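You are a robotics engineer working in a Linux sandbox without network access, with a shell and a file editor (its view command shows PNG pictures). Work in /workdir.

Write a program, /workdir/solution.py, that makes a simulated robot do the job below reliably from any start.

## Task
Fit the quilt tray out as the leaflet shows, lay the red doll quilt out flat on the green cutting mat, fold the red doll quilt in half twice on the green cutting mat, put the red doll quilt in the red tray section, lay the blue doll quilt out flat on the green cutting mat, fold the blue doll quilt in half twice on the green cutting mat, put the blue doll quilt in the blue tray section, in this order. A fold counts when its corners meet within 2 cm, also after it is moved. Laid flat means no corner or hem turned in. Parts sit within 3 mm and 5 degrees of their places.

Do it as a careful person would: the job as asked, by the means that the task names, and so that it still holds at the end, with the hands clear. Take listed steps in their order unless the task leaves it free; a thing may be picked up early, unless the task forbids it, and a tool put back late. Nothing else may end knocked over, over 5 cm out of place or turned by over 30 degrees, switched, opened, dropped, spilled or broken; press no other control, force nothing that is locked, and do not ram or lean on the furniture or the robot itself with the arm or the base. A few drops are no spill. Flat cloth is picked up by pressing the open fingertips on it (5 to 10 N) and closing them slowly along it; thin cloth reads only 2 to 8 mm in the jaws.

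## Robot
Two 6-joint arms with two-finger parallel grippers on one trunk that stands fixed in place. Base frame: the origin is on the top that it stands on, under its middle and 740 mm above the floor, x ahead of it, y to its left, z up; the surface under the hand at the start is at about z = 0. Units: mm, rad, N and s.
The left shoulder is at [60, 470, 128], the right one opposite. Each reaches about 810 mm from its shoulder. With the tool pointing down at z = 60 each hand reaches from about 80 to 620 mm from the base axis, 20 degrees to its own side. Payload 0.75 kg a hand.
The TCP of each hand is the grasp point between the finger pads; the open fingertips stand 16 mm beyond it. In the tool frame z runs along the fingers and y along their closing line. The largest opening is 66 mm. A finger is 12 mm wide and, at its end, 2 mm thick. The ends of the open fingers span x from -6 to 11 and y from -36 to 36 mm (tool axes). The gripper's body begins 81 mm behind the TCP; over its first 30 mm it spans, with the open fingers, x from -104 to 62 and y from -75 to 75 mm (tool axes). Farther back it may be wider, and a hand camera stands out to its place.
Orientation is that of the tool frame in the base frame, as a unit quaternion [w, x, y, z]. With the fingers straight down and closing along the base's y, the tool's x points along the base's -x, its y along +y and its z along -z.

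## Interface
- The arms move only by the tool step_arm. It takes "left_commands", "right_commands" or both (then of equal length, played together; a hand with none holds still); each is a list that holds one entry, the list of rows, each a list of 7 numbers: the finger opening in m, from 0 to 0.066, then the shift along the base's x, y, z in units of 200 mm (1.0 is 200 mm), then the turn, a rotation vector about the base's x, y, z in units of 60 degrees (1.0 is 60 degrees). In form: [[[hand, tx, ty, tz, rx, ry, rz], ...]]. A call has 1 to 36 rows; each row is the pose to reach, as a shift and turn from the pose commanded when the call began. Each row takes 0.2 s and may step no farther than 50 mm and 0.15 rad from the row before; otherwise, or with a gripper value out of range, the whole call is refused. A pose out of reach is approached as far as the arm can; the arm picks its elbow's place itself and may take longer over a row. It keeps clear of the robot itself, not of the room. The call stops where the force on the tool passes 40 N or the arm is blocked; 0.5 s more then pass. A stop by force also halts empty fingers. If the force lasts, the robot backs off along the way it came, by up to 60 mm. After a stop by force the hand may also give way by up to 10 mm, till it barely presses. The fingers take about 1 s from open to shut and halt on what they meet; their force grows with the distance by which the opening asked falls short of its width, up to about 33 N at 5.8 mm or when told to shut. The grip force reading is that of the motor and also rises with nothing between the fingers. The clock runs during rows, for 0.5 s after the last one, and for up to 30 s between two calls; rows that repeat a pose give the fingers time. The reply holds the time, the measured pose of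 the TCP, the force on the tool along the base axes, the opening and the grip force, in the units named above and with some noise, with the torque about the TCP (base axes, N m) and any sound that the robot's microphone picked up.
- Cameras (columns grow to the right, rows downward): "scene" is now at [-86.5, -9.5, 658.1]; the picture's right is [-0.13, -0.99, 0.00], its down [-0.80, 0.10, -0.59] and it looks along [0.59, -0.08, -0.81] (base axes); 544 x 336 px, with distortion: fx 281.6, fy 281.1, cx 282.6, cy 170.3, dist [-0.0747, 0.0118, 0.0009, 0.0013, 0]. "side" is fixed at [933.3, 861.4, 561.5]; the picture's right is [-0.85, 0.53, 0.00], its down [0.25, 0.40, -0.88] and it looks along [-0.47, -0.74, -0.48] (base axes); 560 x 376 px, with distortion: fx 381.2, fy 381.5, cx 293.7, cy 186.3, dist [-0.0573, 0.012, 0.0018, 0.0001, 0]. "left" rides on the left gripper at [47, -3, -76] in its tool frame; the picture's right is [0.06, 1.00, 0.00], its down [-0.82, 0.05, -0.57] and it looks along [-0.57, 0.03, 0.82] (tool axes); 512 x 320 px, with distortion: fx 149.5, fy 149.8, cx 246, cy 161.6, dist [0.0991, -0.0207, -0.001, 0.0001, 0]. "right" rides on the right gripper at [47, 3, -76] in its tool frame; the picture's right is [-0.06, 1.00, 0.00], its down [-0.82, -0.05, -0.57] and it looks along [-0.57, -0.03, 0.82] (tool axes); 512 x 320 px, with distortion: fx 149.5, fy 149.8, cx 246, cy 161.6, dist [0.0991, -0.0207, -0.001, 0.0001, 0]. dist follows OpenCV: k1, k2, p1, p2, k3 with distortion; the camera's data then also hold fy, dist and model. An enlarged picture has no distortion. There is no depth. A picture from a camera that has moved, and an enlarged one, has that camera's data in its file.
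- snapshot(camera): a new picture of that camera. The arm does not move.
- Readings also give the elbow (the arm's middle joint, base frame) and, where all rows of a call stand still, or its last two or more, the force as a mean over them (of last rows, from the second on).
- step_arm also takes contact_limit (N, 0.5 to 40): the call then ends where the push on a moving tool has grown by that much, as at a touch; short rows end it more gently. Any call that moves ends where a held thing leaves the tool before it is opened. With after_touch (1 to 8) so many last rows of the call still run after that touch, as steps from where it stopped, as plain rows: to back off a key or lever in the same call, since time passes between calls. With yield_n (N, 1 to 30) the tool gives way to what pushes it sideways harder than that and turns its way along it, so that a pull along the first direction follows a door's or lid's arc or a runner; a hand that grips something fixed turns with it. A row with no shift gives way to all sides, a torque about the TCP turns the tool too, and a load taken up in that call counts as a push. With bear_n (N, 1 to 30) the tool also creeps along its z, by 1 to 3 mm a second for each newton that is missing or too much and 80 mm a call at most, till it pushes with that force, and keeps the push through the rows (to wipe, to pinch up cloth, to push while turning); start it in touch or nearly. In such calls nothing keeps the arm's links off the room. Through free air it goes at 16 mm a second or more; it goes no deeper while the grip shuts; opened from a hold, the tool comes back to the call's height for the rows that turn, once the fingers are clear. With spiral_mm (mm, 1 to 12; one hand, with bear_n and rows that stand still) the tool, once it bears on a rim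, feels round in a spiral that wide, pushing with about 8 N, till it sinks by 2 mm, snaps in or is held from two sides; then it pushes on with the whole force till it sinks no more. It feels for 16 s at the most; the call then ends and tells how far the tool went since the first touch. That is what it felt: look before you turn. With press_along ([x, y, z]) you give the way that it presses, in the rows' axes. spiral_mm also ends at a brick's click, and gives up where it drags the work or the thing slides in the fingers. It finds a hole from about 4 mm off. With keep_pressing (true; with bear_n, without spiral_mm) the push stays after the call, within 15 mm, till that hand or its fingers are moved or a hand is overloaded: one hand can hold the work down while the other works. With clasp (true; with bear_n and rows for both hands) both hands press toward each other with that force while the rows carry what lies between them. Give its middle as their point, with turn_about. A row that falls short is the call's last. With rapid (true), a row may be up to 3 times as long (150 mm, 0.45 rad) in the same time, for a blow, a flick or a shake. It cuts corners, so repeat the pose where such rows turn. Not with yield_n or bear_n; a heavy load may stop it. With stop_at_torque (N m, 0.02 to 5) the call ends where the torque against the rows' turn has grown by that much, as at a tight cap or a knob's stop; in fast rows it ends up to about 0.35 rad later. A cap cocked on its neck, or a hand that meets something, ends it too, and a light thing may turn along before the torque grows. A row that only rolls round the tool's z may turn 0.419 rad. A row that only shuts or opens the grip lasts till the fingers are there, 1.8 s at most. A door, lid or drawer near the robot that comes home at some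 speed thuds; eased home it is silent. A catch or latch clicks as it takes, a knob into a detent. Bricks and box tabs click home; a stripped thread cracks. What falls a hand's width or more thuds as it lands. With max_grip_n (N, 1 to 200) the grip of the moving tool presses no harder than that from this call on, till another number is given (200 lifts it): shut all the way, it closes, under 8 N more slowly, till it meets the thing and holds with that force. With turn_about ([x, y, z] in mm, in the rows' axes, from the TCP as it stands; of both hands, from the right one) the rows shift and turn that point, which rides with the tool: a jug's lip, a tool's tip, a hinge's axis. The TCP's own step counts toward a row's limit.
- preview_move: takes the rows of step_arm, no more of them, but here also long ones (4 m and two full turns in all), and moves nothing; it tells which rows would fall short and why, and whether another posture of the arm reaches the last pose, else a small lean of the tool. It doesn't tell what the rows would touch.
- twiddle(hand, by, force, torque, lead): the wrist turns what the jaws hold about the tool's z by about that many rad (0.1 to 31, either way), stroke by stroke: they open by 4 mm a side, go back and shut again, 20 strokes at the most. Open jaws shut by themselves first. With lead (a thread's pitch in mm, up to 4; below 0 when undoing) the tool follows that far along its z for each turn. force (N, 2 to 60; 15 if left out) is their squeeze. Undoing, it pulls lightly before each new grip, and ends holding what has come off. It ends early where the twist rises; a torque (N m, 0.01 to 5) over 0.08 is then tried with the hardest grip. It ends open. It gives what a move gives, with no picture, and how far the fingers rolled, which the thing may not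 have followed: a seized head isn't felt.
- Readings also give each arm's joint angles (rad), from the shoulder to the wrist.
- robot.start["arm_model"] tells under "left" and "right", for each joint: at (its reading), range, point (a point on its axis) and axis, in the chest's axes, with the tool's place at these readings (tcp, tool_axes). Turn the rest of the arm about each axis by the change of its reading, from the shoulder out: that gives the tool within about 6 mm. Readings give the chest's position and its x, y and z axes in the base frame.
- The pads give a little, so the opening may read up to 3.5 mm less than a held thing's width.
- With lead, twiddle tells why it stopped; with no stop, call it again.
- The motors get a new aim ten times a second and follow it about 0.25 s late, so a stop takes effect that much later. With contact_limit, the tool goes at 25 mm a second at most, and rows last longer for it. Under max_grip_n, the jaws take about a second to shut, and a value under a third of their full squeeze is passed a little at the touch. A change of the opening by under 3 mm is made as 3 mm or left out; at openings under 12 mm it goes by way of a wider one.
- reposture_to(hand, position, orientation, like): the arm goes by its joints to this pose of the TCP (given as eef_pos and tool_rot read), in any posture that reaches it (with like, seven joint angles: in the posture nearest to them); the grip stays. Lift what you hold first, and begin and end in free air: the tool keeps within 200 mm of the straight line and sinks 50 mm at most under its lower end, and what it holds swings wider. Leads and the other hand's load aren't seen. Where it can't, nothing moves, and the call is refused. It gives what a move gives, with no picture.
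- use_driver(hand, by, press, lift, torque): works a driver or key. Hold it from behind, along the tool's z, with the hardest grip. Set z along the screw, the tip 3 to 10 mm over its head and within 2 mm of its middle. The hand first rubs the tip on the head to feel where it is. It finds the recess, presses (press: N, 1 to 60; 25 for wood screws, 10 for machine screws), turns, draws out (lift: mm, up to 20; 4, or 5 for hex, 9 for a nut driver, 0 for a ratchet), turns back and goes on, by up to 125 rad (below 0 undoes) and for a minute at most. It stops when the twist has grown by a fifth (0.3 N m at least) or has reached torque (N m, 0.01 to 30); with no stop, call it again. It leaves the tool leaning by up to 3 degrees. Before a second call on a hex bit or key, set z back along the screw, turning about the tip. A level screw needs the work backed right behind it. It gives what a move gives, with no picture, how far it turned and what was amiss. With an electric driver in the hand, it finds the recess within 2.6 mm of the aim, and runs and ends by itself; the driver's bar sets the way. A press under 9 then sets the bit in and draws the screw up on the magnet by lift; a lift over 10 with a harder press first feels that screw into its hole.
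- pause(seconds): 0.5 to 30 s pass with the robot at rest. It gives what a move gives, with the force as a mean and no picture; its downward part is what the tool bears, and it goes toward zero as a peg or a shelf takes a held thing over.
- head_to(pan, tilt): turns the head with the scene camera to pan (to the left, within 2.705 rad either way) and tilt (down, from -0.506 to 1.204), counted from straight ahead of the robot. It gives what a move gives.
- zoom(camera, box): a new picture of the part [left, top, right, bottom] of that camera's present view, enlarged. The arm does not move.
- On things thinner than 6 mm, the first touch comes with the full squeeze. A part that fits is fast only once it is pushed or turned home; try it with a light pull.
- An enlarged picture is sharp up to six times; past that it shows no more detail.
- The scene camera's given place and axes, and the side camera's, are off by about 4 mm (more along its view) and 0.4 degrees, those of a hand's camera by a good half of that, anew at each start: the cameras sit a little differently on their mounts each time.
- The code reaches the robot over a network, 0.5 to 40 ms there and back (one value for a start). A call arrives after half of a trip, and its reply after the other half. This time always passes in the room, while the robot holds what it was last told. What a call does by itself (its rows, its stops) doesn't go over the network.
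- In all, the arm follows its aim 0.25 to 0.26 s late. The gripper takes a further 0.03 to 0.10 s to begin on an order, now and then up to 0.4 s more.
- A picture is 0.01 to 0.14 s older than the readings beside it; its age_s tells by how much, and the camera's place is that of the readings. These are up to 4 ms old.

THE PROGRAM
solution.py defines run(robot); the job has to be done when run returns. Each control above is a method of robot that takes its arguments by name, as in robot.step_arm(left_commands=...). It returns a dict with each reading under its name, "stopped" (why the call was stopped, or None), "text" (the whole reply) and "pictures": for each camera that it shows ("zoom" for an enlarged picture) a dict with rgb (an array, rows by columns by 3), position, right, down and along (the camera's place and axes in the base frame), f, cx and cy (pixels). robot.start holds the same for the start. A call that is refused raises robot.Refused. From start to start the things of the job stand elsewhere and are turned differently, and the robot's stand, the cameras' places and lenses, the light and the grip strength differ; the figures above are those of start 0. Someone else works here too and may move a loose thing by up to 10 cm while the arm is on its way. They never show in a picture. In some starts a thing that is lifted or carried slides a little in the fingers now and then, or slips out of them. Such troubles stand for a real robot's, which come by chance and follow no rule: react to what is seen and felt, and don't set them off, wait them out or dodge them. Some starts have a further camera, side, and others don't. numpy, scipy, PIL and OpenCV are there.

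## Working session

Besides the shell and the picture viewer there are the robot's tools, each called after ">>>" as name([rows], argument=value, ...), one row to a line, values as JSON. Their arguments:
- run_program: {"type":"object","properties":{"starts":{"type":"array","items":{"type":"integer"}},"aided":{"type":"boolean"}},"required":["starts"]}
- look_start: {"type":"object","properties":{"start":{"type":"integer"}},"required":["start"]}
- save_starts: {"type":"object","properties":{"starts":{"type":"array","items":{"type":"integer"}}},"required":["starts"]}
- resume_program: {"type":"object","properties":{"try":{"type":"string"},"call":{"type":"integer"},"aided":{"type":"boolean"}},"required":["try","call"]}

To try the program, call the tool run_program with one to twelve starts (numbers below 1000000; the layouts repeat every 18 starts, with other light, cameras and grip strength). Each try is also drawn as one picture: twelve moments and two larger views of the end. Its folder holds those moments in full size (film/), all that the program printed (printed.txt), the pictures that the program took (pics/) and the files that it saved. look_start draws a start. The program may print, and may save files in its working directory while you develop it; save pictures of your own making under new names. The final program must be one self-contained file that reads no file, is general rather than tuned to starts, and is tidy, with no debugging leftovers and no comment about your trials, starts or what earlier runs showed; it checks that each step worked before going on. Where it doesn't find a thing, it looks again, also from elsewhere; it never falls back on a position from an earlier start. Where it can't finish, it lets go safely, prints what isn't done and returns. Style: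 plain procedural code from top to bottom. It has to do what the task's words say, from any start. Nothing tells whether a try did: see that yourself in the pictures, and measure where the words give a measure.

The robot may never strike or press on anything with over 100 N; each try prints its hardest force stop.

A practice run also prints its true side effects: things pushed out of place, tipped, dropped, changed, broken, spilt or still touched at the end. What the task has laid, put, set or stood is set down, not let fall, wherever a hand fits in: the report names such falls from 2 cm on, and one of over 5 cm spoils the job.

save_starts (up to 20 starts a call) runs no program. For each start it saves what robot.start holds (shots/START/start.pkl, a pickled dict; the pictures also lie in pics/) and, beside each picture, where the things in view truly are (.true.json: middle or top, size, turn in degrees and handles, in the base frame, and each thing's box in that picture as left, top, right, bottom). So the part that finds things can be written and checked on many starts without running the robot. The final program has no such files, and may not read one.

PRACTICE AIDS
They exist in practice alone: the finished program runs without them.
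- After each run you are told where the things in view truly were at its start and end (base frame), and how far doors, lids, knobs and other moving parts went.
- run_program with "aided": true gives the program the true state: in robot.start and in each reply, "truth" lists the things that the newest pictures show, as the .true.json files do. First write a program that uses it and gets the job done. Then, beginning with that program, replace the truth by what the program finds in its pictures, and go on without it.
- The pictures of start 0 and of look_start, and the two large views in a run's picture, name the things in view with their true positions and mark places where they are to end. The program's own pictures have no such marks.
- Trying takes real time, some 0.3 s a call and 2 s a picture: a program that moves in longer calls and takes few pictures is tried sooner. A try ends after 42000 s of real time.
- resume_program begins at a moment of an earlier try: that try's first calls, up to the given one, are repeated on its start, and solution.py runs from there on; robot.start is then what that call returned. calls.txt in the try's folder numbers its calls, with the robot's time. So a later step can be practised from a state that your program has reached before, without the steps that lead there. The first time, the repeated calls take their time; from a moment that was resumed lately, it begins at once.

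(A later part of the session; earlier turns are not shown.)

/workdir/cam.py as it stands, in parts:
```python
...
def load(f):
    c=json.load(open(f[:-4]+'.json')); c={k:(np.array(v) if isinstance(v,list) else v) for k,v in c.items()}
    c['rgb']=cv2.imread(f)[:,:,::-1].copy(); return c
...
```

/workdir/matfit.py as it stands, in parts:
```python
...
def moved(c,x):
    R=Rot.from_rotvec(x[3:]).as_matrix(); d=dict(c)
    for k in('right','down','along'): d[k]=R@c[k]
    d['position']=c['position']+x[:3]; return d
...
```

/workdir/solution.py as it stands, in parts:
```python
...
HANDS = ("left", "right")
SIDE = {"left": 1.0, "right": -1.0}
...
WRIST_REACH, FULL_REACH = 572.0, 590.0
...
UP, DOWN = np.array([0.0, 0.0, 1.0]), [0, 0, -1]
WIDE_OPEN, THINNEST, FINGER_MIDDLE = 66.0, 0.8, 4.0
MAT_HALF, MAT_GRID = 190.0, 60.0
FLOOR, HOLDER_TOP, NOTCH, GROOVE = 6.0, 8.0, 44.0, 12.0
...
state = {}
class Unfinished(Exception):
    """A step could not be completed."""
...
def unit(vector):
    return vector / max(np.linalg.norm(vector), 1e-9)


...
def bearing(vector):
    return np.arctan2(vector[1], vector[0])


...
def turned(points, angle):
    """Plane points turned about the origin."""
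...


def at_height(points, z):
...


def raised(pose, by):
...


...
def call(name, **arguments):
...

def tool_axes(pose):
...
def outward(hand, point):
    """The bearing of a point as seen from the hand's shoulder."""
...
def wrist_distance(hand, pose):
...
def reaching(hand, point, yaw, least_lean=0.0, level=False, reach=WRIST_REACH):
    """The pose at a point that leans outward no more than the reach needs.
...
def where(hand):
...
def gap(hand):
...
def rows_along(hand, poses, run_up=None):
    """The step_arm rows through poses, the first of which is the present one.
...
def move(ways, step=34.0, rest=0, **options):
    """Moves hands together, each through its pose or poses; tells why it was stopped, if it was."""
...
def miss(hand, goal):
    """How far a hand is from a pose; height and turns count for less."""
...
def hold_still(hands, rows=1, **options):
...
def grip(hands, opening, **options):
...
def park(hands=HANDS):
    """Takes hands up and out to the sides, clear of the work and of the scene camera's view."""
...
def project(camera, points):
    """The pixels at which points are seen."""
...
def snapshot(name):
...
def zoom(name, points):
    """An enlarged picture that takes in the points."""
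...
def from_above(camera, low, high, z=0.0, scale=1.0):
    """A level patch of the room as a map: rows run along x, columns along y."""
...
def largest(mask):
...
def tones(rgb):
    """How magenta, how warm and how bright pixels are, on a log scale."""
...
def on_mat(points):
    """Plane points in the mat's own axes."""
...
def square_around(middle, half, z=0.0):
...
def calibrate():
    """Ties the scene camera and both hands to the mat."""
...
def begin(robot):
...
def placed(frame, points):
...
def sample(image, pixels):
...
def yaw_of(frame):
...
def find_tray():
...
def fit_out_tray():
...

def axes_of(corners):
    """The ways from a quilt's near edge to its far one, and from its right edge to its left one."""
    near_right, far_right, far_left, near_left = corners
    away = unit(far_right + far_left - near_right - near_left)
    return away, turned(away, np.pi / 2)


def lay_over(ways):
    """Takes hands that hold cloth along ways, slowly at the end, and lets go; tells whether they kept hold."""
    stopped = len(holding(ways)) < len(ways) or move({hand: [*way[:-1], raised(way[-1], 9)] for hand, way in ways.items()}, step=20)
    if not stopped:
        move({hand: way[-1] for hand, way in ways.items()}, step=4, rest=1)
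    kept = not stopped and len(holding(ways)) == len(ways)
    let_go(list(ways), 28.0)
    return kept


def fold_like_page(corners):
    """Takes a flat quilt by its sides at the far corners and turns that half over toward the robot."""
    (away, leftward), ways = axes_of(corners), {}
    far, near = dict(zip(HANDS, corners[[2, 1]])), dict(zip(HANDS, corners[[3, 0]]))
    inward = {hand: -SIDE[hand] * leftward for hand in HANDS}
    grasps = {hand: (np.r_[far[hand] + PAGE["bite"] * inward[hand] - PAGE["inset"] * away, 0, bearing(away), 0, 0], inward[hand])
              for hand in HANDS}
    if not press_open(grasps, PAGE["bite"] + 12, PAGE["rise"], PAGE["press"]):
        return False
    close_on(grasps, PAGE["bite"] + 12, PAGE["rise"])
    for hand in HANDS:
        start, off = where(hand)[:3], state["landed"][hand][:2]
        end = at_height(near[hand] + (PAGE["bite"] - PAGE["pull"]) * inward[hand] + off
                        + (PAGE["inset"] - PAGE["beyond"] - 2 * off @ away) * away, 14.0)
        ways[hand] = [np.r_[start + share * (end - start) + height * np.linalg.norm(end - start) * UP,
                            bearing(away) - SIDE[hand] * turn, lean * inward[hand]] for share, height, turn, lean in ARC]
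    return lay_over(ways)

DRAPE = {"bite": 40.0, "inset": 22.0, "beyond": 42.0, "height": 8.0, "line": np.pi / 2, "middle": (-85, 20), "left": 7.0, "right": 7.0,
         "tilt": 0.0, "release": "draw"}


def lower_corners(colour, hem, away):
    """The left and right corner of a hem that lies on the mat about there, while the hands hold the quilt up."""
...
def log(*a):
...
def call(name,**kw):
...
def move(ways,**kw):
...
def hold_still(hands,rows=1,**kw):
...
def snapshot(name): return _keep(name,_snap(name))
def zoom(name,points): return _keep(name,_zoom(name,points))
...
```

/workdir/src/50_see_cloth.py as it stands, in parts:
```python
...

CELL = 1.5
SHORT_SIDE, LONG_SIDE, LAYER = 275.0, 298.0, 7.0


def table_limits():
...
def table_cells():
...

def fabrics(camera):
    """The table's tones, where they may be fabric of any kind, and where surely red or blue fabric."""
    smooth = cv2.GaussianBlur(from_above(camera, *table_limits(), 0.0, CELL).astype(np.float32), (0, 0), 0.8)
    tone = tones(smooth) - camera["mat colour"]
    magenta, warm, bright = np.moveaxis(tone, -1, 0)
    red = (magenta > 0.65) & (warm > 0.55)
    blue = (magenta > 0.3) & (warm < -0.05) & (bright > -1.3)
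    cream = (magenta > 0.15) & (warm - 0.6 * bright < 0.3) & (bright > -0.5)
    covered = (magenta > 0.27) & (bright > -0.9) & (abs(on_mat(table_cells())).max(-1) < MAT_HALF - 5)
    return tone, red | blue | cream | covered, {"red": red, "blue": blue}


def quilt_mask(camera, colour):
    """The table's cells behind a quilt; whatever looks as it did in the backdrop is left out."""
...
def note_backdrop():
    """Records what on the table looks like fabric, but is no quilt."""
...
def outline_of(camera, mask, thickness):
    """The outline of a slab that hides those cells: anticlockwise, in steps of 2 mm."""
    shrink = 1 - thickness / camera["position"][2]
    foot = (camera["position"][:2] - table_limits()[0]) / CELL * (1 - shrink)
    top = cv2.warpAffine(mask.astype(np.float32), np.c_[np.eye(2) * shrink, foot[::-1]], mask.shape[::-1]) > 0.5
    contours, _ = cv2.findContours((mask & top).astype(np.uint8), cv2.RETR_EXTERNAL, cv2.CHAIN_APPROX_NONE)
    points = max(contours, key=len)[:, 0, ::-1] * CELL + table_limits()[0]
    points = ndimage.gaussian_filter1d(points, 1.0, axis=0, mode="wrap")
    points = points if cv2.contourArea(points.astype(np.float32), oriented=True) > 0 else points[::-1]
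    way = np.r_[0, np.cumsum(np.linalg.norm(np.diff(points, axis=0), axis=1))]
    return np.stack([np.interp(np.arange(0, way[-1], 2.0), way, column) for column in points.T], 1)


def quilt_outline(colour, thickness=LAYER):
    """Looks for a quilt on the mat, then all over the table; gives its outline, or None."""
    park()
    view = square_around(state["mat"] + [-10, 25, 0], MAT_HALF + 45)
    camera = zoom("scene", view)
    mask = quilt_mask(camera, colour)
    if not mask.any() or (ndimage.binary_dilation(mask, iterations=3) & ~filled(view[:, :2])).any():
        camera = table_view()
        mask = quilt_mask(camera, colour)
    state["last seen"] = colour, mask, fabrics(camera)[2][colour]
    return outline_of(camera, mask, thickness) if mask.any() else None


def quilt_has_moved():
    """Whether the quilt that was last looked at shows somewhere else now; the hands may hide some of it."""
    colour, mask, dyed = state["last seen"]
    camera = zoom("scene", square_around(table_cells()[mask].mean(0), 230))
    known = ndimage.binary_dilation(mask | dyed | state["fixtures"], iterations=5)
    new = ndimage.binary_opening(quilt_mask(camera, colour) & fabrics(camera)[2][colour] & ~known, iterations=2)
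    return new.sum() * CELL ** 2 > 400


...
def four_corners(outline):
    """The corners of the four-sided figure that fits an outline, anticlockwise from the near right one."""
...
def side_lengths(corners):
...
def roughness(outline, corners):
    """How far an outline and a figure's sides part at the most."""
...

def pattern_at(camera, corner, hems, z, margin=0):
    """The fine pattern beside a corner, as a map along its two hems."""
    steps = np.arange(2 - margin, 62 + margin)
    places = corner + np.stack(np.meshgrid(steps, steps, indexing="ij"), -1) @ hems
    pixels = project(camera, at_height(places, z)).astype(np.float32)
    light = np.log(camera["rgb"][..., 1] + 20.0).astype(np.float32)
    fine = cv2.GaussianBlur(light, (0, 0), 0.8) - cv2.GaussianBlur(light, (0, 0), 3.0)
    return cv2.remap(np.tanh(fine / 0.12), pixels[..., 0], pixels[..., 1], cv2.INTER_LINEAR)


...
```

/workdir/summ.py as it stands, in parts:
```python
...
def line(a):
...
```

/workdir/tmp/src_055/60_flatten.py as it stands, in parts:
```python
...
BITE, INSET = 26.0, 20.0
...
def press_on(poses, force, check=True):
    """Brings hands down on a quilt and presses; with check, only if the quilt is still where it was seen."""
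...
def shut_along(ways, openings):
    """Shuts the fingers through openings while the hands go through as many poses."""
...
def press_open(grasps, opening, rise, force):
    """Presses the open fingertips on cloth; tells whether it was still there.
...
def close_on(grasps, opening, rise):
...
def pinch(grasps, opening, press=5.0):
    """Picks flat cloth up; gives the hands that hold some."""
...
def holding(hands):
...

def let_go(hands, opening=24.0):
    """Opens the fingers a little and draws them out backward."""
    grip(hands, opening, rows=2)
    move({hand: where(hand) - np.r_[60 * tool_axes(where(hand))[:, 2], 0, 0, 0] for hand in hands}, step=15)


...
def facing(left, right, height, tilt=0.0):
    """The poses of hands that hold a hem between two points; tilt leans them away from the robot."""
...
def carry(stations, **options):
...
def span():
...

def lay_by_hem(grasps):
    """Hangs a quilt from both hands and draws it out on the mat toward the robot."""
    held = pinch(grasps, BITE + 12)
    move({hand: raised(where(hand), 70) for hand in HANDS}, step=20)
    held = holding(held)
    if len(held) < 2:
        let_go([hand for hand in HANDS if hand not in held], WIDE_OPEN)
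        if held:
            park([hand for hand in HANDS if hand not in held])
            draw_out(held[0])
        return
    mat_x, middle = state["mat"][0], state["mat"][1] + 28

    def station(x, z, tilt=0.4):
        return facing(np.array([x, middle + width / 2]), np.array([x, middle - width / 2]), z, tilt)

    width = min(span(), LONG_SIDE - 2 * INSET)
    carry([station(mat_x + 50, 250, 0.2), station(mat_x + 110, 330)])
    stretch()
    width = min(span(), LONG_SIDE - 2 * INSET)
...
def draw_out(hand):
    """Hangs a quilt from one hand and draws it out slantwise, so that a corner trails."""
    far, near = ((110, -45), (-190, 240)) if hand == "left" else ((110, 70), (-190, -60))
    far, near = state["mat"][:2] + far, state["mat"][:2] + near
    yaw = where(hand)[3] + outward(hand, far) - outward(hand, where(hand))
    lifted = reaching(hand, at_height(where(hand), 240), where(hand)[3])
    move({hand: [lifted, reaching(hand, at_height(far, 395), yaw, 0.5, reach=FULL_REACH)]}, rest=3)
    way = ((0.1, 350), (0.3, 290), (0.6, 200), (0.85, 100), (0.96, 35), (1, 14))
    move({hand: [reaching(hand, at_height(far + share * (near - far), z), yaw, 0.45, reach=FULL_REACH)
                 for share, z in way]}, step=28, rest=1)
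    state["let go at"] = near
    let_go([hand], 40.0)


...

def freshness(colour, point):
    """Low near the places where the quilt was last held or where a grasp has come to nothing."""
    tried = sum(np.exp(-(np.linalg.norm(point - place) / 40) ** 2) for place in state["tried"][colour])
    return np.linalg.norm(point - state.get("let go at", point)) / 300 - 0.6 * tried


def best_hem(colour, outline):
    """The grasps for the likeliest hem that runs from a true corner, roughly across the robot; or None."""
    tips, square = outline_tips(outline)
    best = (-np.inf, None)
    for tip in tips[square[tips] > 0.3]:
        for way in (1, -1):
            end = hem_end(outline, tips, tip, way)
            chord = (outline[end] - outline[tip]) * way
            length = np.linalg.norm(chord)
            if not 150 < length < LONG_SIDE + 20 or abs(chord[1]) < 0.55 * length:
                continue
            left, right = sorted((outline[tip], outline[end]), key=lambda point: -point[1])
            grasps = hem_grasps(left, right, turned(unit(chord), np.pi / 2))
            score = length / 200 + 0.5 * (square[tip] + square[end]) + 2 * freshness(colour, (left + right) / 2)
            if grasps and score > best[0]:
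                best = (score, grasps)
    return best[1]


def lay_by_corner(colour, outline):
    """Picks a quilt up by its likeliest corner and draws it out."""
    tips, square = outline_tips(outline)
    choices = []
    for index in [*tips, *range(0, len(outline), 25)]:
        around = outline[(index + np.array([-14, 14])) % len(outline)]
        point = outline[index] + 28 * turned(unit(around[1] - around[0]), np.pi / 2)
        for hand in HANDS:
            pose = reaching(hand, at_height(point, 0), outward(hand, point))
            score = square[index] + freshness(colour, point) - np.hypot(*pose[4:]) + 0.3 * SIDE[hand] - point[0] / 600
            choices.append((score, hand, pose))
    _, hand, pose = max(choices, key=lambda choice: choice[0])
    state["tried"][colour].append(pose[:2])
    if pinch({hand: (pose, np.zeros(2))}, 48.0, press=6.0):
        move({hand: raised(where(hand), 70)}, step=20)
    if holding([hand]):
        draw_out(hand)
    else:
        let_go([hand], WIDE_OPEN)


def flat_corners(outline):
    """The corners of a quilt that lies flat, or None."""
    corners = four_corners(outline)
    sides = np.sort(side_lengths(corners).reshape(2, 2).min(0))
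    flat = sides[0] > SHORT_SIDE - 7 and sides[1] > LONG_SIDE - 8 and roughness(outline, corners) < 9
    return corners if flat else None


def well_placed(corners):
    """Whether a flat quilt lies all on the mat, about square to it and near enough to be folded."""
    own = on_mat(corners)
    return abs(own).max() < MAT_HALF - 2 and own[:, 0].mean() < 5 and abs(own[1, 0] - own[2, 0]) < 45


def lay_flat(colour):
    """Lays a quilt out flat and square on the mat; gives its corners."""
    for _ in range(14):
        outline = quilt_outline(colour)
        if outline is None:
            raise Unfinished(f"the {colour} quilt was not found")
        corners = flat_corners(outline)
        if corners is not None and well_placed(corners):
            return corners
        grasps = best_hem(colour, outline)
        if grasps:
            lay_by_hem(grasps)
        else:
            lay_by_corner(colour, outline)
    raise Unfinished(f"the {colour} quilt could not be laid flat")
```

```bash
cd /workdir; python3 - <<'E'
import re
p='src/50_see_cloth.py'; s=open(p).read()
s=s.replace('''def fabrics(camera):
    """The table's tones, where they may be fabric of any kind, and where surely red or blue fabric."""
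    smooth = cv2.GaussianBlur(from_above(camera, *table_limits(), 0.0, CELL).astype(np.float32), (0, 0), 0.8)
    tone = tones(smooth) - camera["mat colour"]
    magenta, warm, bright = np.moveaxis(tone, -1, 0)
    red = (magenta > 0.65) & (warm > 0.55)
    blue = (magenta > 0.3) & (warm < -0.05) & (bright > -1.3)
    cream = (magenta > 0.15) & (warm - 0.6 * bright < 0.3) & (bright > -0.5)
    covered = (magenta > 0.27) & (bright > -0.9) & (abs(on_mat(table_cells())).max(-1) < MAT_HALF - 5)
    return tone, red | blue | cream | covered, {"red": red, "blue": blue}
''','''def dyes(tone):
    """Where tones are those of red fabric, of blue fabric and of the cream print on both."""
    magenta, warm, bright = np.moveaxis(tone, -1, 0)
    return {"red": (magenta > 0.65) & (warm > 0.55),
            "blue": (magenta > 0.3) & (warm < -0.05) & (bright > -1.3),
            "cream": (magenta > 0.15) & (warm - 0.6 * bright < 0.3) & (bright > -0.5)}


def fabrics(camera):
    """The table's tones, where they may be fabric of any kind, and where surely red or blue fabric."""
    smooth = cv2.GaussianBlur(from_above(camera, *table_limits(), 0.0, CELL).astype(np.float32), (0, 0), 0.8)
    tone = tones(smooth) - camera["mat colour"]
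    dyed = dyes(tone)
    covered = (tone[..., 0] > 0.27) & (tone[..., 2] > -0.9) & (abs(on_mat(table_cells())).max(-1) < MAT_HALF - 5)
    return tone, dyed.pop("cream") | dyed["red"] | dyed["blue"] | covered, dyed
''')
s=s.replace('''    contours, _ = cv2.findContours((mask & top).astype(np.uint8), cv2.RETR_EXTERNAL, cv2.CHAIN_APPROX_NONE)
''','''    slab = mask & top if (mask & top).sum() > 500 else mask
    contours, _ = cv2.findContours(slab.astype(np.uint8), cv2.RETR_EXTERNAL, cv2.CHAIN_APPROX_NONE)
''')
s=s.replace('''    state["last seen"] = colour, mask, fabrics(camera)[2][colour]
''','''    state["last look"] = camera, colour, mask
''')
s=s.replace('''    colour, mask, dyed = state["last seen"]
    camera = zoom("scene", square_around(table_cells()[mask].mean(0), 230))
    known = ndimage.binary_dilation(mask | dyed | state["fixtures"], iterations=5)
''','''    before, colour, mask = state["last look"]
    camera = zoom("scene", square_around(table_cells()[mask].mean(0), 230))
    known = ndimage.binary_dilation(mask | fabrics(before)[2][colour] | state["fixtures"], iterations=5)
''')
s=s[:s.index('def pattern_at')]+'''def axes_of(corners):
    """The ways from a quilt's near edge to its far one, and from its right edge to its left one."""
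    near_right, far_right, far_left, near_left = corners
    away = unit(far_right + far_left - near_right - near_left)
    return np.array([away, turned(away, np.pi / 2)])


def print_at(camera, place, axes, z, reach):
    """The fine print and stitching on a level square, which reaches from and to so far along two axes from a place."""
    steps = np.arange(*reach, PRINT_CELL)
    places = place + np.stack(np.meshgrid(steps, steps, indexing="ij"), -1) @ axes
    light = np.log(sample(camera["rgb"][..., 1].astype(np.float32), project(camera, at_height(places, z))) + 20)
    fine = cv2.GaussianBlur(light, (0, 0), 0.7 / PRINT_CELL) - cv2.GaussianBlur(light, (0, 0), 3.0 / PRINT_CELL)
    return np.tanh(fine / 0.08)


def find_print(camera, known, guess, axes, z, reach):
    """Where the place of a known print lies now, near a guess; None if that print isn't on top there."""
    best, margin = (0.3, None), 28
    for turn in np.linspace(-0.2, 0.2, 17):
        around = print_at(camera, guess, turned(axes, turn), z, np.add(reach, (-margin, margin)))
        match = cv2.matchTemplate(around, known, cv2.TM_CCOEFF_NORMED)
        if match.max() > best[0]:
            shift = np.array(np.unravel_index(match.argmax(), match.shape)) * PRINT_CELL - margin
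            best = (match.max(), guess + shift @ turned(axes, turn))
    return best[1]


def corner_view(corner, hems):
    park()
    return zoom("scene", square_around(corner + np.mean(CORNER_PATCH) * hems.sum(0), 68, 2 * LAYER))


def corner_print(corner, hems):
    """The print beside a flat quilt's corner, from which the hems run those ways."""
    return print_at(corner_view(corner, hems), corner, hems, LAYER, CORNER_PATCH)


def corner_offset(known, lower, hems, z):
    """How far a corner with a known print lies from the one under it, along its hems; endless if it isn't seen."""
    upper = find_print(corner_view(lower, hems), known, lower, hems, z, CORNER_PATCH)
    return np.full(2, np.inf) if upper is None else hems @ (upper - lower)
'''
s=s.replace('''CELL = 1.5
SHORT_SIDE, LONG_SIDE, LAYER = 275.0, 298.0, 7.0
''','''CELL, PRINT_CELL = 1.5, 0.5
SHORT_SIDE, LONG_SIDE, LAYER = 275.0, 298.0, 7.0
CORNER_PATCH, MIDDLE_PATCH = (2, 62), (-45, 45)
''')
open(p,'w').write(s)

p='src/60_flatten.py'; s=open(p).read()
s=s.replace('''def lay_by_hem(grasps):
    """Hangs a quilt from both hands and draws it out on the mat toward the robot."""
    held = pinch(grasps, BITE + 12)
    move({hand: raised(where(hand), 70) for hand in HANDS}, step=20)
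    held = holding(held)
    if len(held) < 2:
        let_go([hand for hand in HANDS if hand not in held], WIDE_OPEN)
        if held:
            park([hand for hand in HANDS if hand not in held])
            draw_out(held[0])
        return
''','''def lift_hem(held):
    """Tells whether both hands lift a hem; where only one does, it lays the quilt down again."""
    move({hand: raised(where(hand), 70) for hand in HANDS}, step=20)
    empty = [hand for hand in HANDS if hand not in holding(held)]
    if empty:
        let_go(empty, WIDE_OPEN)
        park(empty)
    if len(empty) == 1:
        draw_out(*holding(held))
    return not empty


def lay_by_hem(grasps):
    """Hangs a quilt from both hands and draws it out on the mat toward the robot."""
    if not lift_hem(pinch(grasps, BITE + 12)):
        return
''')
s=s.replace('''    if len(empty) == 1:
        draw_out(*holding(held))
''','''    if len(empty) == 1:
        draw_out(HANDS[1 - HANDS.index(empty[0])])
''')
s=s.replace("lifted = reaching(hand, at_height(where(hand), 240), where(hand)[3])","lifted = reaching(hand, at_height(where(hand), max(where(hand)[2], 240)), where(hand)[3])")
s=s.replace('''def freshness(colour, point):''','def freshness(point):').replace('state["tried"][colour]','state["tried"]').replace('freshness(colour, ','freshness(').replace('def best_hem(colour, outline)','def best_hem(outline)').replace('def lay_by_corner(colour, outline)','def lay_by_corner(outline)')
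s=s[:s.index('def flat_corners')]+'''def flat_corners(outline):
    """The corners of a quilt that lies flat and all on the mat, or None."""
    corners = four_corners(outline)
    sides = np.sort(side_lengths(corners).reshape(2, 2).min(0))
    flat = sides[0] > SHORT_SIDE - 7 and sides[1] > LONG_SIDE - 8 and roughness(outline, corners) < 9
    return corners if flat and abs(on_mat(corners)).max() < MAT_HALF - 2 else None


def tray_dyes(cells, z):
    """Where fabric shows on a level grid of points in the tray's axes."""
    points = placed(state["tray"], at_height(cells, z))
    camera = zoom("scene", points.reshape(-1, 3))
    smooth = cv2.GaussianBlur(camera["rgb"].astype(np.float32), (0, 0), 0.8)
    return dyes(tones(sample(smooth, project(camera, points))) - camera["mat colour"])


def quilt_at_tray(colour):
    """A point on a quilt in or behind the tray, with room for the fingers; or None."""
    park()
    find_tray()
    cells = np.stack(np.mgrid[-210:280:2.0, -320:100:2.0], -1)
    seen, (along, across) = tray_dyes(cells, 30.0), np.moveaxis(cells, -1, 0)
    printed = seen["cream"] & ndimage.binary_dilation(seen[colour], iterations=3) & (abs(along - 12) > 48)
    free = (abs(abs(along) - 105) < 45) & (abs(across) < 55) | (across < -150) | (along > 245)
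    density = ndimage.gaussian_filter(printed.astype(float), 12) * free
    if density.max() < 0.03:
        return None
    return placed(state["tray"], at_height(cells.reshape(-1, 2)[np.argmax(density)], 55.0))


def fetch_from_tray(colour):
    """Takes a quilt that lies in or behind the tray back to the mat; tells whether one was seen there."""
    point = quilt_at_tray(colour)
    if point is None:
        return False
    state["opening"]["right"] = 48.0
    press_on({"right": reaching("right", point, outward("right", point))}, 6.0, check=False)
    hold_still(["right"], rows=20, bear_n=6.0, press_along=DOWN)
    shut_along({"right": [where("right")] * 9}, np.linspace(48, 0, 9))
    move({"right": reaching("right", at_height(where("right"), 390), where("right")[3], reach=FULL_REACH)}, step=20)
    if holding(["right"]):
        draw_out("right")
    else:
        grip(["right"], WIDE_OPEN)
    return True


def seek_quilt(colour):
    """A quilt's outline on the table; where it isn't seen, it is sought in the tray and with the head turned."""
    pan, tilt = state["readings"]["head pan, tilt"]
    for turn in (0.25, -0.25, 0, 0):
        outline = quilt_outline(colour)
        if outline is not None:
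            return outline
        if not fetch_from_tray(colour):
            call("head_to", pan=pan + turn, tilt=tilt)
            snapshot("scene")
    raise Unfinished(f"the {colour} quilt was not found")


def lay_flat(colour):
    """Lays a quilt out flat on the mat; gives its corners."""
    state["tried"] = []
    for _ in range(30):
        outline = seek_quilt(colour)
        corners = flat_corners(outline)
        if corners is not None:
            return corners
        grasps = best_hem(outline)
        if grasps:
            lay_by_hem(grasps)
        else:
            lay_by_corner(outline)
    raise Unfinished(f"the {colour} quilt could not be laid flat")

'''
open(p,'w').write(s)
E
cat > src/70_fold.py <<'E'

# ---------------------------------------------------------------- folding

HEM_BITE, HEM_INSET, END_BITE, END_INSET = 40.0, 22.0, 32.0, 60.0
# The fingers stop so far short of the lower hem, since the cloth that they hold unrolls when they let go.
HEM_SHORT = {"left": 38.5, "right": 32.0}
# The upper layer ends up inside the second fold and creeps out at both ends, so it is laid to the right.
CREEP, HEM_ASIDE = {"left": 20.0, "right": 6.0}, 8.0
# The way over of the strip's end: share of the way, and height as a share of it.
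ARC = ((0.03, 0.09), (0.12, 0.22), (0.3, 0.35), (0.5, 0.39), (0.7, 0.33), (0.88, 0.19), (0.97, 0.08), (1, 0))
# Where on the mat a quilt of two and of four layers is worked on, and the bearing of its far end there.
WORK_PLACE = {2: ((-22, 46), 0.61), 4: ((-70, 100), np.pi / 2)}


def lower_corners(colour, guess):
    """The left and right end of a hem that lies on the mat near a guess, while the rest is held up; or None."""
    hem, away = guess.mean(0), turned(unit(guess[0] - guess[1]), -np.pi / 2)
    camera = zoom("scene", square_around(hem + 40 * away, 190))
    depth = (table_cells() - hem) @ away
    mask = largest(quilt_mask(camera, colour) & (depth < 90))
    if mask.sum() * CELL ** 2 < 6000:
        return None
    outline = outline_of(camera, largest(mask & (depth < np.percentile(depth[mask], 5) + 65)), LAYER)
    ends = turned(four_corners(turned(outline, -bearing(away))), bearing(away))[[3, 0]]
    change = (ends[0] - ends[1]) - (guess[0] - guess[1])
    return ends if np.linalg.norm(change - 0.7 * (change @ away) * away) < 13 else None


def let_fall_toward(away):
    """Opens both hands while their lower fingers stay in place, and draws them out."""
    commands, openings = {}, np.linspace(0, 36, 8)
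    for hand in HANDS:
        closing = tool_axes(where(hand))[:, 1]
        closing = closing * np.sign(closing[:2] @ away)
        rows = rows_along(hand, [where(hand) + np.r_[closing * width / 2, 0, 0, 0] for width in openings])
        commands[hand + "_commands"] = [[[width / 1000, *row[1:]] for width, row in zip(openings[1:], rows)]]
        state["opening"][hand] = openings[-1]
    call("step_arm", **commands)
    draw_back(HANDS)


def fold_by_hem(colour, corners):
    """Hangs a flat quilt from its near hem, lays its lower half down away from the robot and the upper half back on it.

    Gives the left and right end of the lower hem, or None where that failed.
    """
    (away, leftward), near = axes_of(corners), dict(zip(HANDS, corners[[3, 0]]))
    depth, breadth = side_lengths(corners).reshape(2, 2).mean(0)
    depth, breadth = (SHORT_SIDE, LONG_SIDE) if depth < breadth else (LONG_SIDE, SHORT_SIDE)
    held = pinch({hand: (np.r_[near[hand] + HEM_BITE * away - SIDE[hand] * HEM_INSET * leftward, 0,
                               bearing(-SIDE[hand] * leftward), 0, 0], away) for hand in HANDS}, HEM_BITE + 12)
    insets, width = [(where(hand)[:2] - near[hand]) @ leftward for hand in HANDS], span()
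    if not lift_hem(held):
        return None
    drop, half = depth - HEM_BITE - 2, depth / 2 - HEM_BITE - 2
    hem = state["mat"][:2] + [-85 - depth / 4, 20]

    def station(x, z, tilt):
        return facing(hem + [x, width / 2], hem + [x, -width / 2], z, tilt)

    carry([station(10, 200, 0), station(-7, drop + 25, -0.2)], rest=3)
    way = ((23, drop - 8, -0.3), (85, drop - 30, -0.3), (130, 0.68 * drop, -0.3), (depth / 2 + 18, half + 8, -0.2))
    carry([station(*place) for place in way], step=22)
    guess = hem + np.array([[0, breadth / 2], [0, -breadth / 2]])
    seen = lower_corners(colour, guess)
    lower = guess if seen is None else seen
    leftward = unit(lower[0] - lower[1])
    away = turned(leftward, -np.pi / 2)
    ends = [end + (inset - HEM_ASIDE) * leftward + HEM_SHORT[hand] * away for hand, end, inset in zip(HANDS, lower, insets)]
    way = ((1.0, 0.95, 0), (0.55, 0.8, 0.2), (0.22, 0.55, 0.3), (0.07, 0.3, 0.71))
    carry([facing(*(ends + share * half * away), height * half, tilt) for share, height, tilt in way], step=15)
    for _ in range(2):
        carry([facing(*ends, 20.0, 0.7)], step=5, rest=1)
    kept = len(holding(HANDS)) == 2
    let_fall_toward(away)
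    state["let go at"] = hem + depth * away
    return seen if kept else None


def folded_corners(colour, layers):
    """The corners of a neatly folded quilt's outline, or None; its near end is the one toward the robot's right."""
    outline = quilt_outline(colour, 8 + 4 * layers)
    if outline is None:
        return None
    along = (WORK_PLACE[2][1] + WORK_PLACE[4][1]) / 2
    corners = turned(four_corners(turned(outline, -along)), along)
    depth, width = side_lengths(corners).reshape(2, 2).mean(0)
    least, most = (SHORT_SIDE - 15, LONG_SIDE + 24) if layers == 2 else (120, 178)
    return corners if least < depth < most and 120 < width < 170 and roughness(outline, corners) < 18 else None


def slide(corners, layers, goal, turn):
    """Presses on a folded quilt and slides it over the mat: its middle to a goal, turning on the way."""
    (away, leftward), middle = axes_of(corners), corners.mean(0)
    if layers == 2:
        points = {"left": corners[2] - 55 * away - 42 * leftward, "right": corners[3] + 55 * away - 65 * leftward}
        yaw, height, opening = bearing(away), 8.0, 40.0
    else:
        points, yaw, height, opening = {"left": middle}, bearing(away) - np.pi, 22.0, 60.0

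    def pose(hand, share, z):
        place = middle + share * (goal - middle) + turned(points[hand] - middle, share * turn)
        return reaching(hand, at_height(place, z), yaw + share * turn, reach=578)

    state["opening"].update({hand: opening for hand in points})
    if press_on({hand: pose(hand, 0, height) for hand in points}, 4.0):
        move({hand: [pose(hand, share, where(hand)[2]) for share in np.linspace(0, 1, 9)[1:]] for hand in points},
             step=12, rest=1, bear_n=4.0, press_along=DOWN)
        move({hand: raised(where(hand), 50) for hand in points}, step=15)


def come_down_on(colour, layers, press):
    """Slides a folded quilt to its work place and presses on it there; gives its corners, or None if it isn't neat."""
    place, along = WORK_PLACE[layers]
    for _ in range(6):
        corners = folded_corners(colour, layers)
        if corners is None:
            break
        goal, turn = state["mat"][:2] + place, along - bearing(axes_of(corners)[0])
        if np.linalg.norm(goal - corners.mean(0)) > 20 or abs(turn) > 0.15:
            slide(corners, layers, goal, turn)
        elif press(corners):
            return corners
    return None


def tilted(point, away, tilt):
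    """The left hand's pose that closes along a way and tilts along it; it leans aside as its reach needs."""
    for aside in np.arange(0, 0.9, 0.03):
        pose = np.r_[point, bearing(away) - np.pi / 2, tilt * away + aside * turned(away, -np.pi / 2)]
        if wrist_distance("left", pose) < WRIST_REACH:
            break
    return pose


def end_grasp(corners):
    away, leftward = axes_of(corners)
    scoop = tilted(at_height(corners[2] - END_INSET * leftward - END_BITE * away, 0), away, -0.45)
    return {"left": (scoop + np.r_[0, 0, 0, 0, 0.45 * away], -away)}


def press_far_end(corners):
    return press_open(end_grasp(corners), END_BITE + 15, 10.0, 4.5)


def fold_by_end(colour, corners):
    """Scoops up the once folded quilt's far end, on which the left hand presses, and lays it on the near end.

    Gives the lower corner at the open side, or None where that failed.
    """
    away, leftward = axes_of(corners)
    close_on(end_grasp(corners), END_BITE + 15, 10.0)
    if gap("left") < 3.5:
        let_go(["left"], 40.0)
        return None
    start = where("left")[:3]
    inset = (corners[2] - start[:2]) @ leftward
    short = END_BITE if gap("left") > 5.5 else END_BITE - 11

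    def arc(corner):
        end = at_height(corner - inset * leftward + short * away, 27.0)
        return [tilted(start + share * (end - start) + height * np.linalg.norm(end - start) * UP, away,
                       np.interp(share, (0, 0.3, 1), (-0.45, 0, 0.35))) for share, height in ARC]

    move({"left": arc(corners[3])[:4]}, step=20)
    seen = lower_corners(colour, corners[[3, 0]])
    lower = corners[3] if seen is None else seen[0]
    way = arc(lower)
    move({"left": [*way[4:-1], raised(way[-1], 9)]}, step=20)
    for _ in range(2):
        move({"left": way[-1]}, step=4, rest=1)
    kept = holding(["left"])
    let_go(["left"], 26.0)
    return lower if kept else None


def fold_twice(colour, corners, allowance):
    """Folds a flat quilt in half twice; tells whether its corners came together well enough to bear being moved."""
    away, leftward = axes_of(corners)
    prints = [corner_print(corners[3], np.array([away, -leftward])), corner_print(corners[0], np.array([away, leftward]))]
    far_print = corner_print(corners[2], np.array([-leftward, -away]))
    lower = fold_by_hem(colour, corners)
    if lower is None:
        return False
    leftward = unit(lower[0] - lower[1])
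    for hand, known, end in zip(HANDS, prints, lower):
        offset = corner_offset(known, end, np.array([turned(leftward, -np.pi / 2), -SIDE[hand] * leftward]), 2 * LAYER)
        if np.linalg.norm(offset - [0, CREEP[hand]]) > 14 + allowance:
            return False
    corners = come_down_on(colour, 2, press_far_end)
    lower = None if corners is None else fold_by_end(colour, corners)
    if lower is None:
        return False
    offset = corner_offset(far_print, lower, axes_of(corners) * [[1], [-1]], 3 * LAYER)
    return np.linalg.norm(offset - [2, 0]) < 10 + allowance

E
cat > src/80_stow.py <<'E'

# ---------------------------------------------------------------- putting a quilt away

SECTION = {"red": -103.0, "blue": 103.0}
SHOVEL_LEAN, SHOVEL_DEPTH = 1.03, 40.0
# The way in over the tray's left wall: distance from the tray's middle line, height and lean.
WAY_IN = ((137, 240, 0.5), (124, 178, 0.5), (92, 150, 0.55), (58, 118, 0.6), (27, 82, 0.6), (0, 50, 0.58),
          (-24, 30, 0.55), (-38, 22, 0.52))


def hold_down(corners):
    away = axes_of(corners)[0]
    state["opening"]["left"] = 40.0
    return press_on({"left": np.r_[corners[[0, 3]].mean(0) + 86 * away, 24, bearing(away) - np.pi, -0.35 * away]}, 4.0)


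def shovelling(tip, inward, opening, lean):
    """The pose whose lower fingertip is at a point, with the hand leaning along its closing line."""
    return np.r_[tip + opening / 2 * np.r_[inward * np.cos(lean), np.sin(lean)], bearing(inward) - np.pi / 2, inward * lean]


def shovel(edge, inward):
    """Slides the right hand's lower finger under an edge that is held down, and shuts the fingers on it."""
    state["opening"]["right"] = WIDE_OPEN
    start = shovelling(at_height(edge - 14 * inward, -4), inward, WIDE_OPEN, SHOVEL_LEAN)
    press_on({"right": start}, 1.5, check=False)
    tip = at_height(edge + SHOVEL_DEPTH * inward, where("right")[2] - start[2] - 4)
    goal = shovelling(tip, inward, WIDE_OPEN, SHOVEL_LEAN)
    for _ in range(3):
        short = (goal - where("right"))[:2] @ inward
        if short > 3:
            move({"right": where("right") + np.r_[short * inward, 0, 0, 0, 0]}, step=4, rest=1)
    lag, openings = where("right") - goal, np.r_[np.linspace(WIDE_OPEN, 0, 12), 0]
    shut_along({"right": [lag + shovelling(tip + (WIDE_OPEN - opening) / 11 * UP, inward, opening,
                                           np.interp(opening, (0, WIDE_OPEN), (0.85, SHOVEL_LEAN)))
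                          for opening in openings]}, openings)


def clamp_open_end(corners):
    """Takes the open end of the folded quilt that the left hand holds down; tells whether that got its four layers."""
    shovel(corners[[0, 3]].mean(0), axes_of(corners)[0])
    clamped = 9.0 < gap("right") < 13.5
    if not clamped:
        let_go(["right"], 46.0)
    move({"left": raised(where("left"), 60)}, step=15)
    park(["left"])
    return clamped


def draw_into_section(colour, corners):
    """Lifts the clamped quilt and draws it into its section, so that its layers stay taut."""
    (away, leftward), now = axes_of(corners), where("right")
    along = SECTION[colour] + 7 - (now[:2] - corners.mean(0)) @ leftward
    move({"right": [np.r_[now[:2] + ahead * away, z, now[3], lean * away]
                    for ahead, z, lean in ((5, 40, 0.8), (20, 100, 0.6), (30, 160, 0.5), (10, 240, 0.5))]}, step=20)
    for _ in range(4):
        if not holding(["right"]):
            grip(["right"], WIDE_OPEN)
            return
        find_tray()
        tray = state["tray"]
        way = [np.r_[placed(tray, [along, across, z]), yaw_of(tray), lean * tray[:2, 1]] for across, z, lean in WAY_IN]
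        if miss("right", way[0]) < 12:
            break
        move({"right": way[0]}, step=20, rest=3)
    move({"right": way[1:]}, step=14, rest=1)
    let_go(["right"], 46.0)


def lies_in_section(colour, known):
    """Whether a quilt's top layer, with its known print, lies flat in its section, and nothing on the walls."""
    park()
    find_tray()
    tray = state["tray"]
    cells = np.stack(np.mgrid[31:204:4.0, -102:103:4.0], -1)
    walls = (cells[..., 0] == 199) | (abs(cells[..., 1]) == 102)
    on_walls = np.any(list(tray_dyes(cells * [np.sign(SECTION[colour]), 1], 50.0).values()), 0) & walls
    middle = placed(tray, [SECTION[colour], -5, FLOOR + 4 * LAYER])
    camera = zoom("scene", square_around(middle, 110, middle[2]))
    found = find_print(camera, known, middle[:2], np.array([tray[:2, 1], -tray[:2, 0]]), middle[2], MIDDLE_PATCH)
    return found is not None and on_walls.sum() < 4


def put_away(colour):
    """Puts a twice folded quilt in its section and tells whether it lies well; if not, it is left on the table."""
    corners = come_down_on(colour, 4, hold_down)
    if corners is None or not clamp_open_end(corners):
        return False
    known = print_at(state["last look"][0], corners.mean(0), axes_of(corners), 4 * LAYER, MIDDLE_PATCH)
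    draw_into_section(colour, corners)
    if lies_in_section(colour, known):
        return True
    for _ in range(3):
        if not fetch_from_tray(colour):
            break
    return False

E
cat > src/90_main.py <<'E'

# ---------------------------------------------------------------- the job

def fold_and_put_away(colour):
    """Starts afresh from a flat quilt whenever a step comes out badly, and is a little less strict each time."""
    for attempt in range(10):
        if fold_twice(colour, lay_flat(colour), 1.2 * attempt) and put_away(colour):
            return
    raise Unfinished(f"the {colour} quilt did not stay neatly folded")


def let_go_safely():
    """Lowers whatever the hands hold till it rests, lets go of it and takes them clear."""
    held = holding([hand for hand in HANDS if state["opening"][hand] == 0])
    if held:
        move({hand: raised(where(hand), 10 - where(hand)[2]) for hand in held}, step=8, contact_limit=10)
        let_go(held, WIDE_OPEN)
    park()


def run(robot):
    begin(robot)
    to_do = ["fit out the tray", "fold and put away the red quilt", "fold and put away the blue quilt"]
    try:
        calibrate()
        fit_out_tray()
        note_backdrop()
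        to_do.pop(0)
        for colour in ("red", "blue"):
            fold_and_put_away(colour)
            to_do.pop(0)
    except (Unfinished, robot.Refused) as trouble:
        print(f"Stopped: {trouble}. Not done: {'; '.join(to_do)}.")
        let_go_safely()
    else:
        print("The tray is fitted out, and both quilts lie folded in their sections.")
E
python3 - <<'E'
p='/workdir/src/60_flatten.py'; s=open(p).read()
s=s.replace('''def let_go(hands, opening=24.0):
    """Opens the fingers a little and draws them out backward."""
    grip(hands, opening, rows=2)
    move({hand: where(hand) - np.r_[60 * tool_axes(where(hand))[:, 2], 0, 0, 0] for hand in hands}, step=15)
''','''def draw_back(hands):
    move({hand: where(hand) - np.r_[60 * tool_axes(where(hand))[:, 2], 0, 0, 0] for hand in hands}, step=15)


def let_go(hands, opening=24.0):
    """Opens the fingers a little and draws them out backward."""
    grip(hands, opening, rows=2)
    draw_back(hands)
''')
open(p,'w').write(s)
E
./build.sh; python3 -m pyflakes solution.py 2>&1 | head; grep -n "head pan" -r runs/055_start36/printed.txt | head -2; python3 - <<'E'
import pickle
D=pickle.load(open('/workdir/runs/055_start36/log.pkl','rb')); print([ (l['name'],list(l['r'].keys())) for l in D['log'][:1]]); print({l['name'] for l in D['log']})
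E
```

```text
1917 solution.py
python3.13: No module named pyflakes
[('step_arm', ['stopped', 'text', 't', 'left_eef_pos', 'left_tool_rot', 'left_wrist_force', 'left_torque', 'left_finger_gap', 'left_gripper_force', 'left_joint angles', 'left_elbow', 'right_eef_pos', 'right_tool_rot', 'right_wrist_force', 'right_torque', 'right_finger_gap', 'right_gripper_force', 'right_joint angles', 'right_elbow', "left joints allow a turn about the tool's z of", "right joints allow a turn about the tool's z of", 'chest position', 'chest axes', 'head pan, tilt', 'truth'])]
{'zoom', 'step_arm', 'snapshot'}
```

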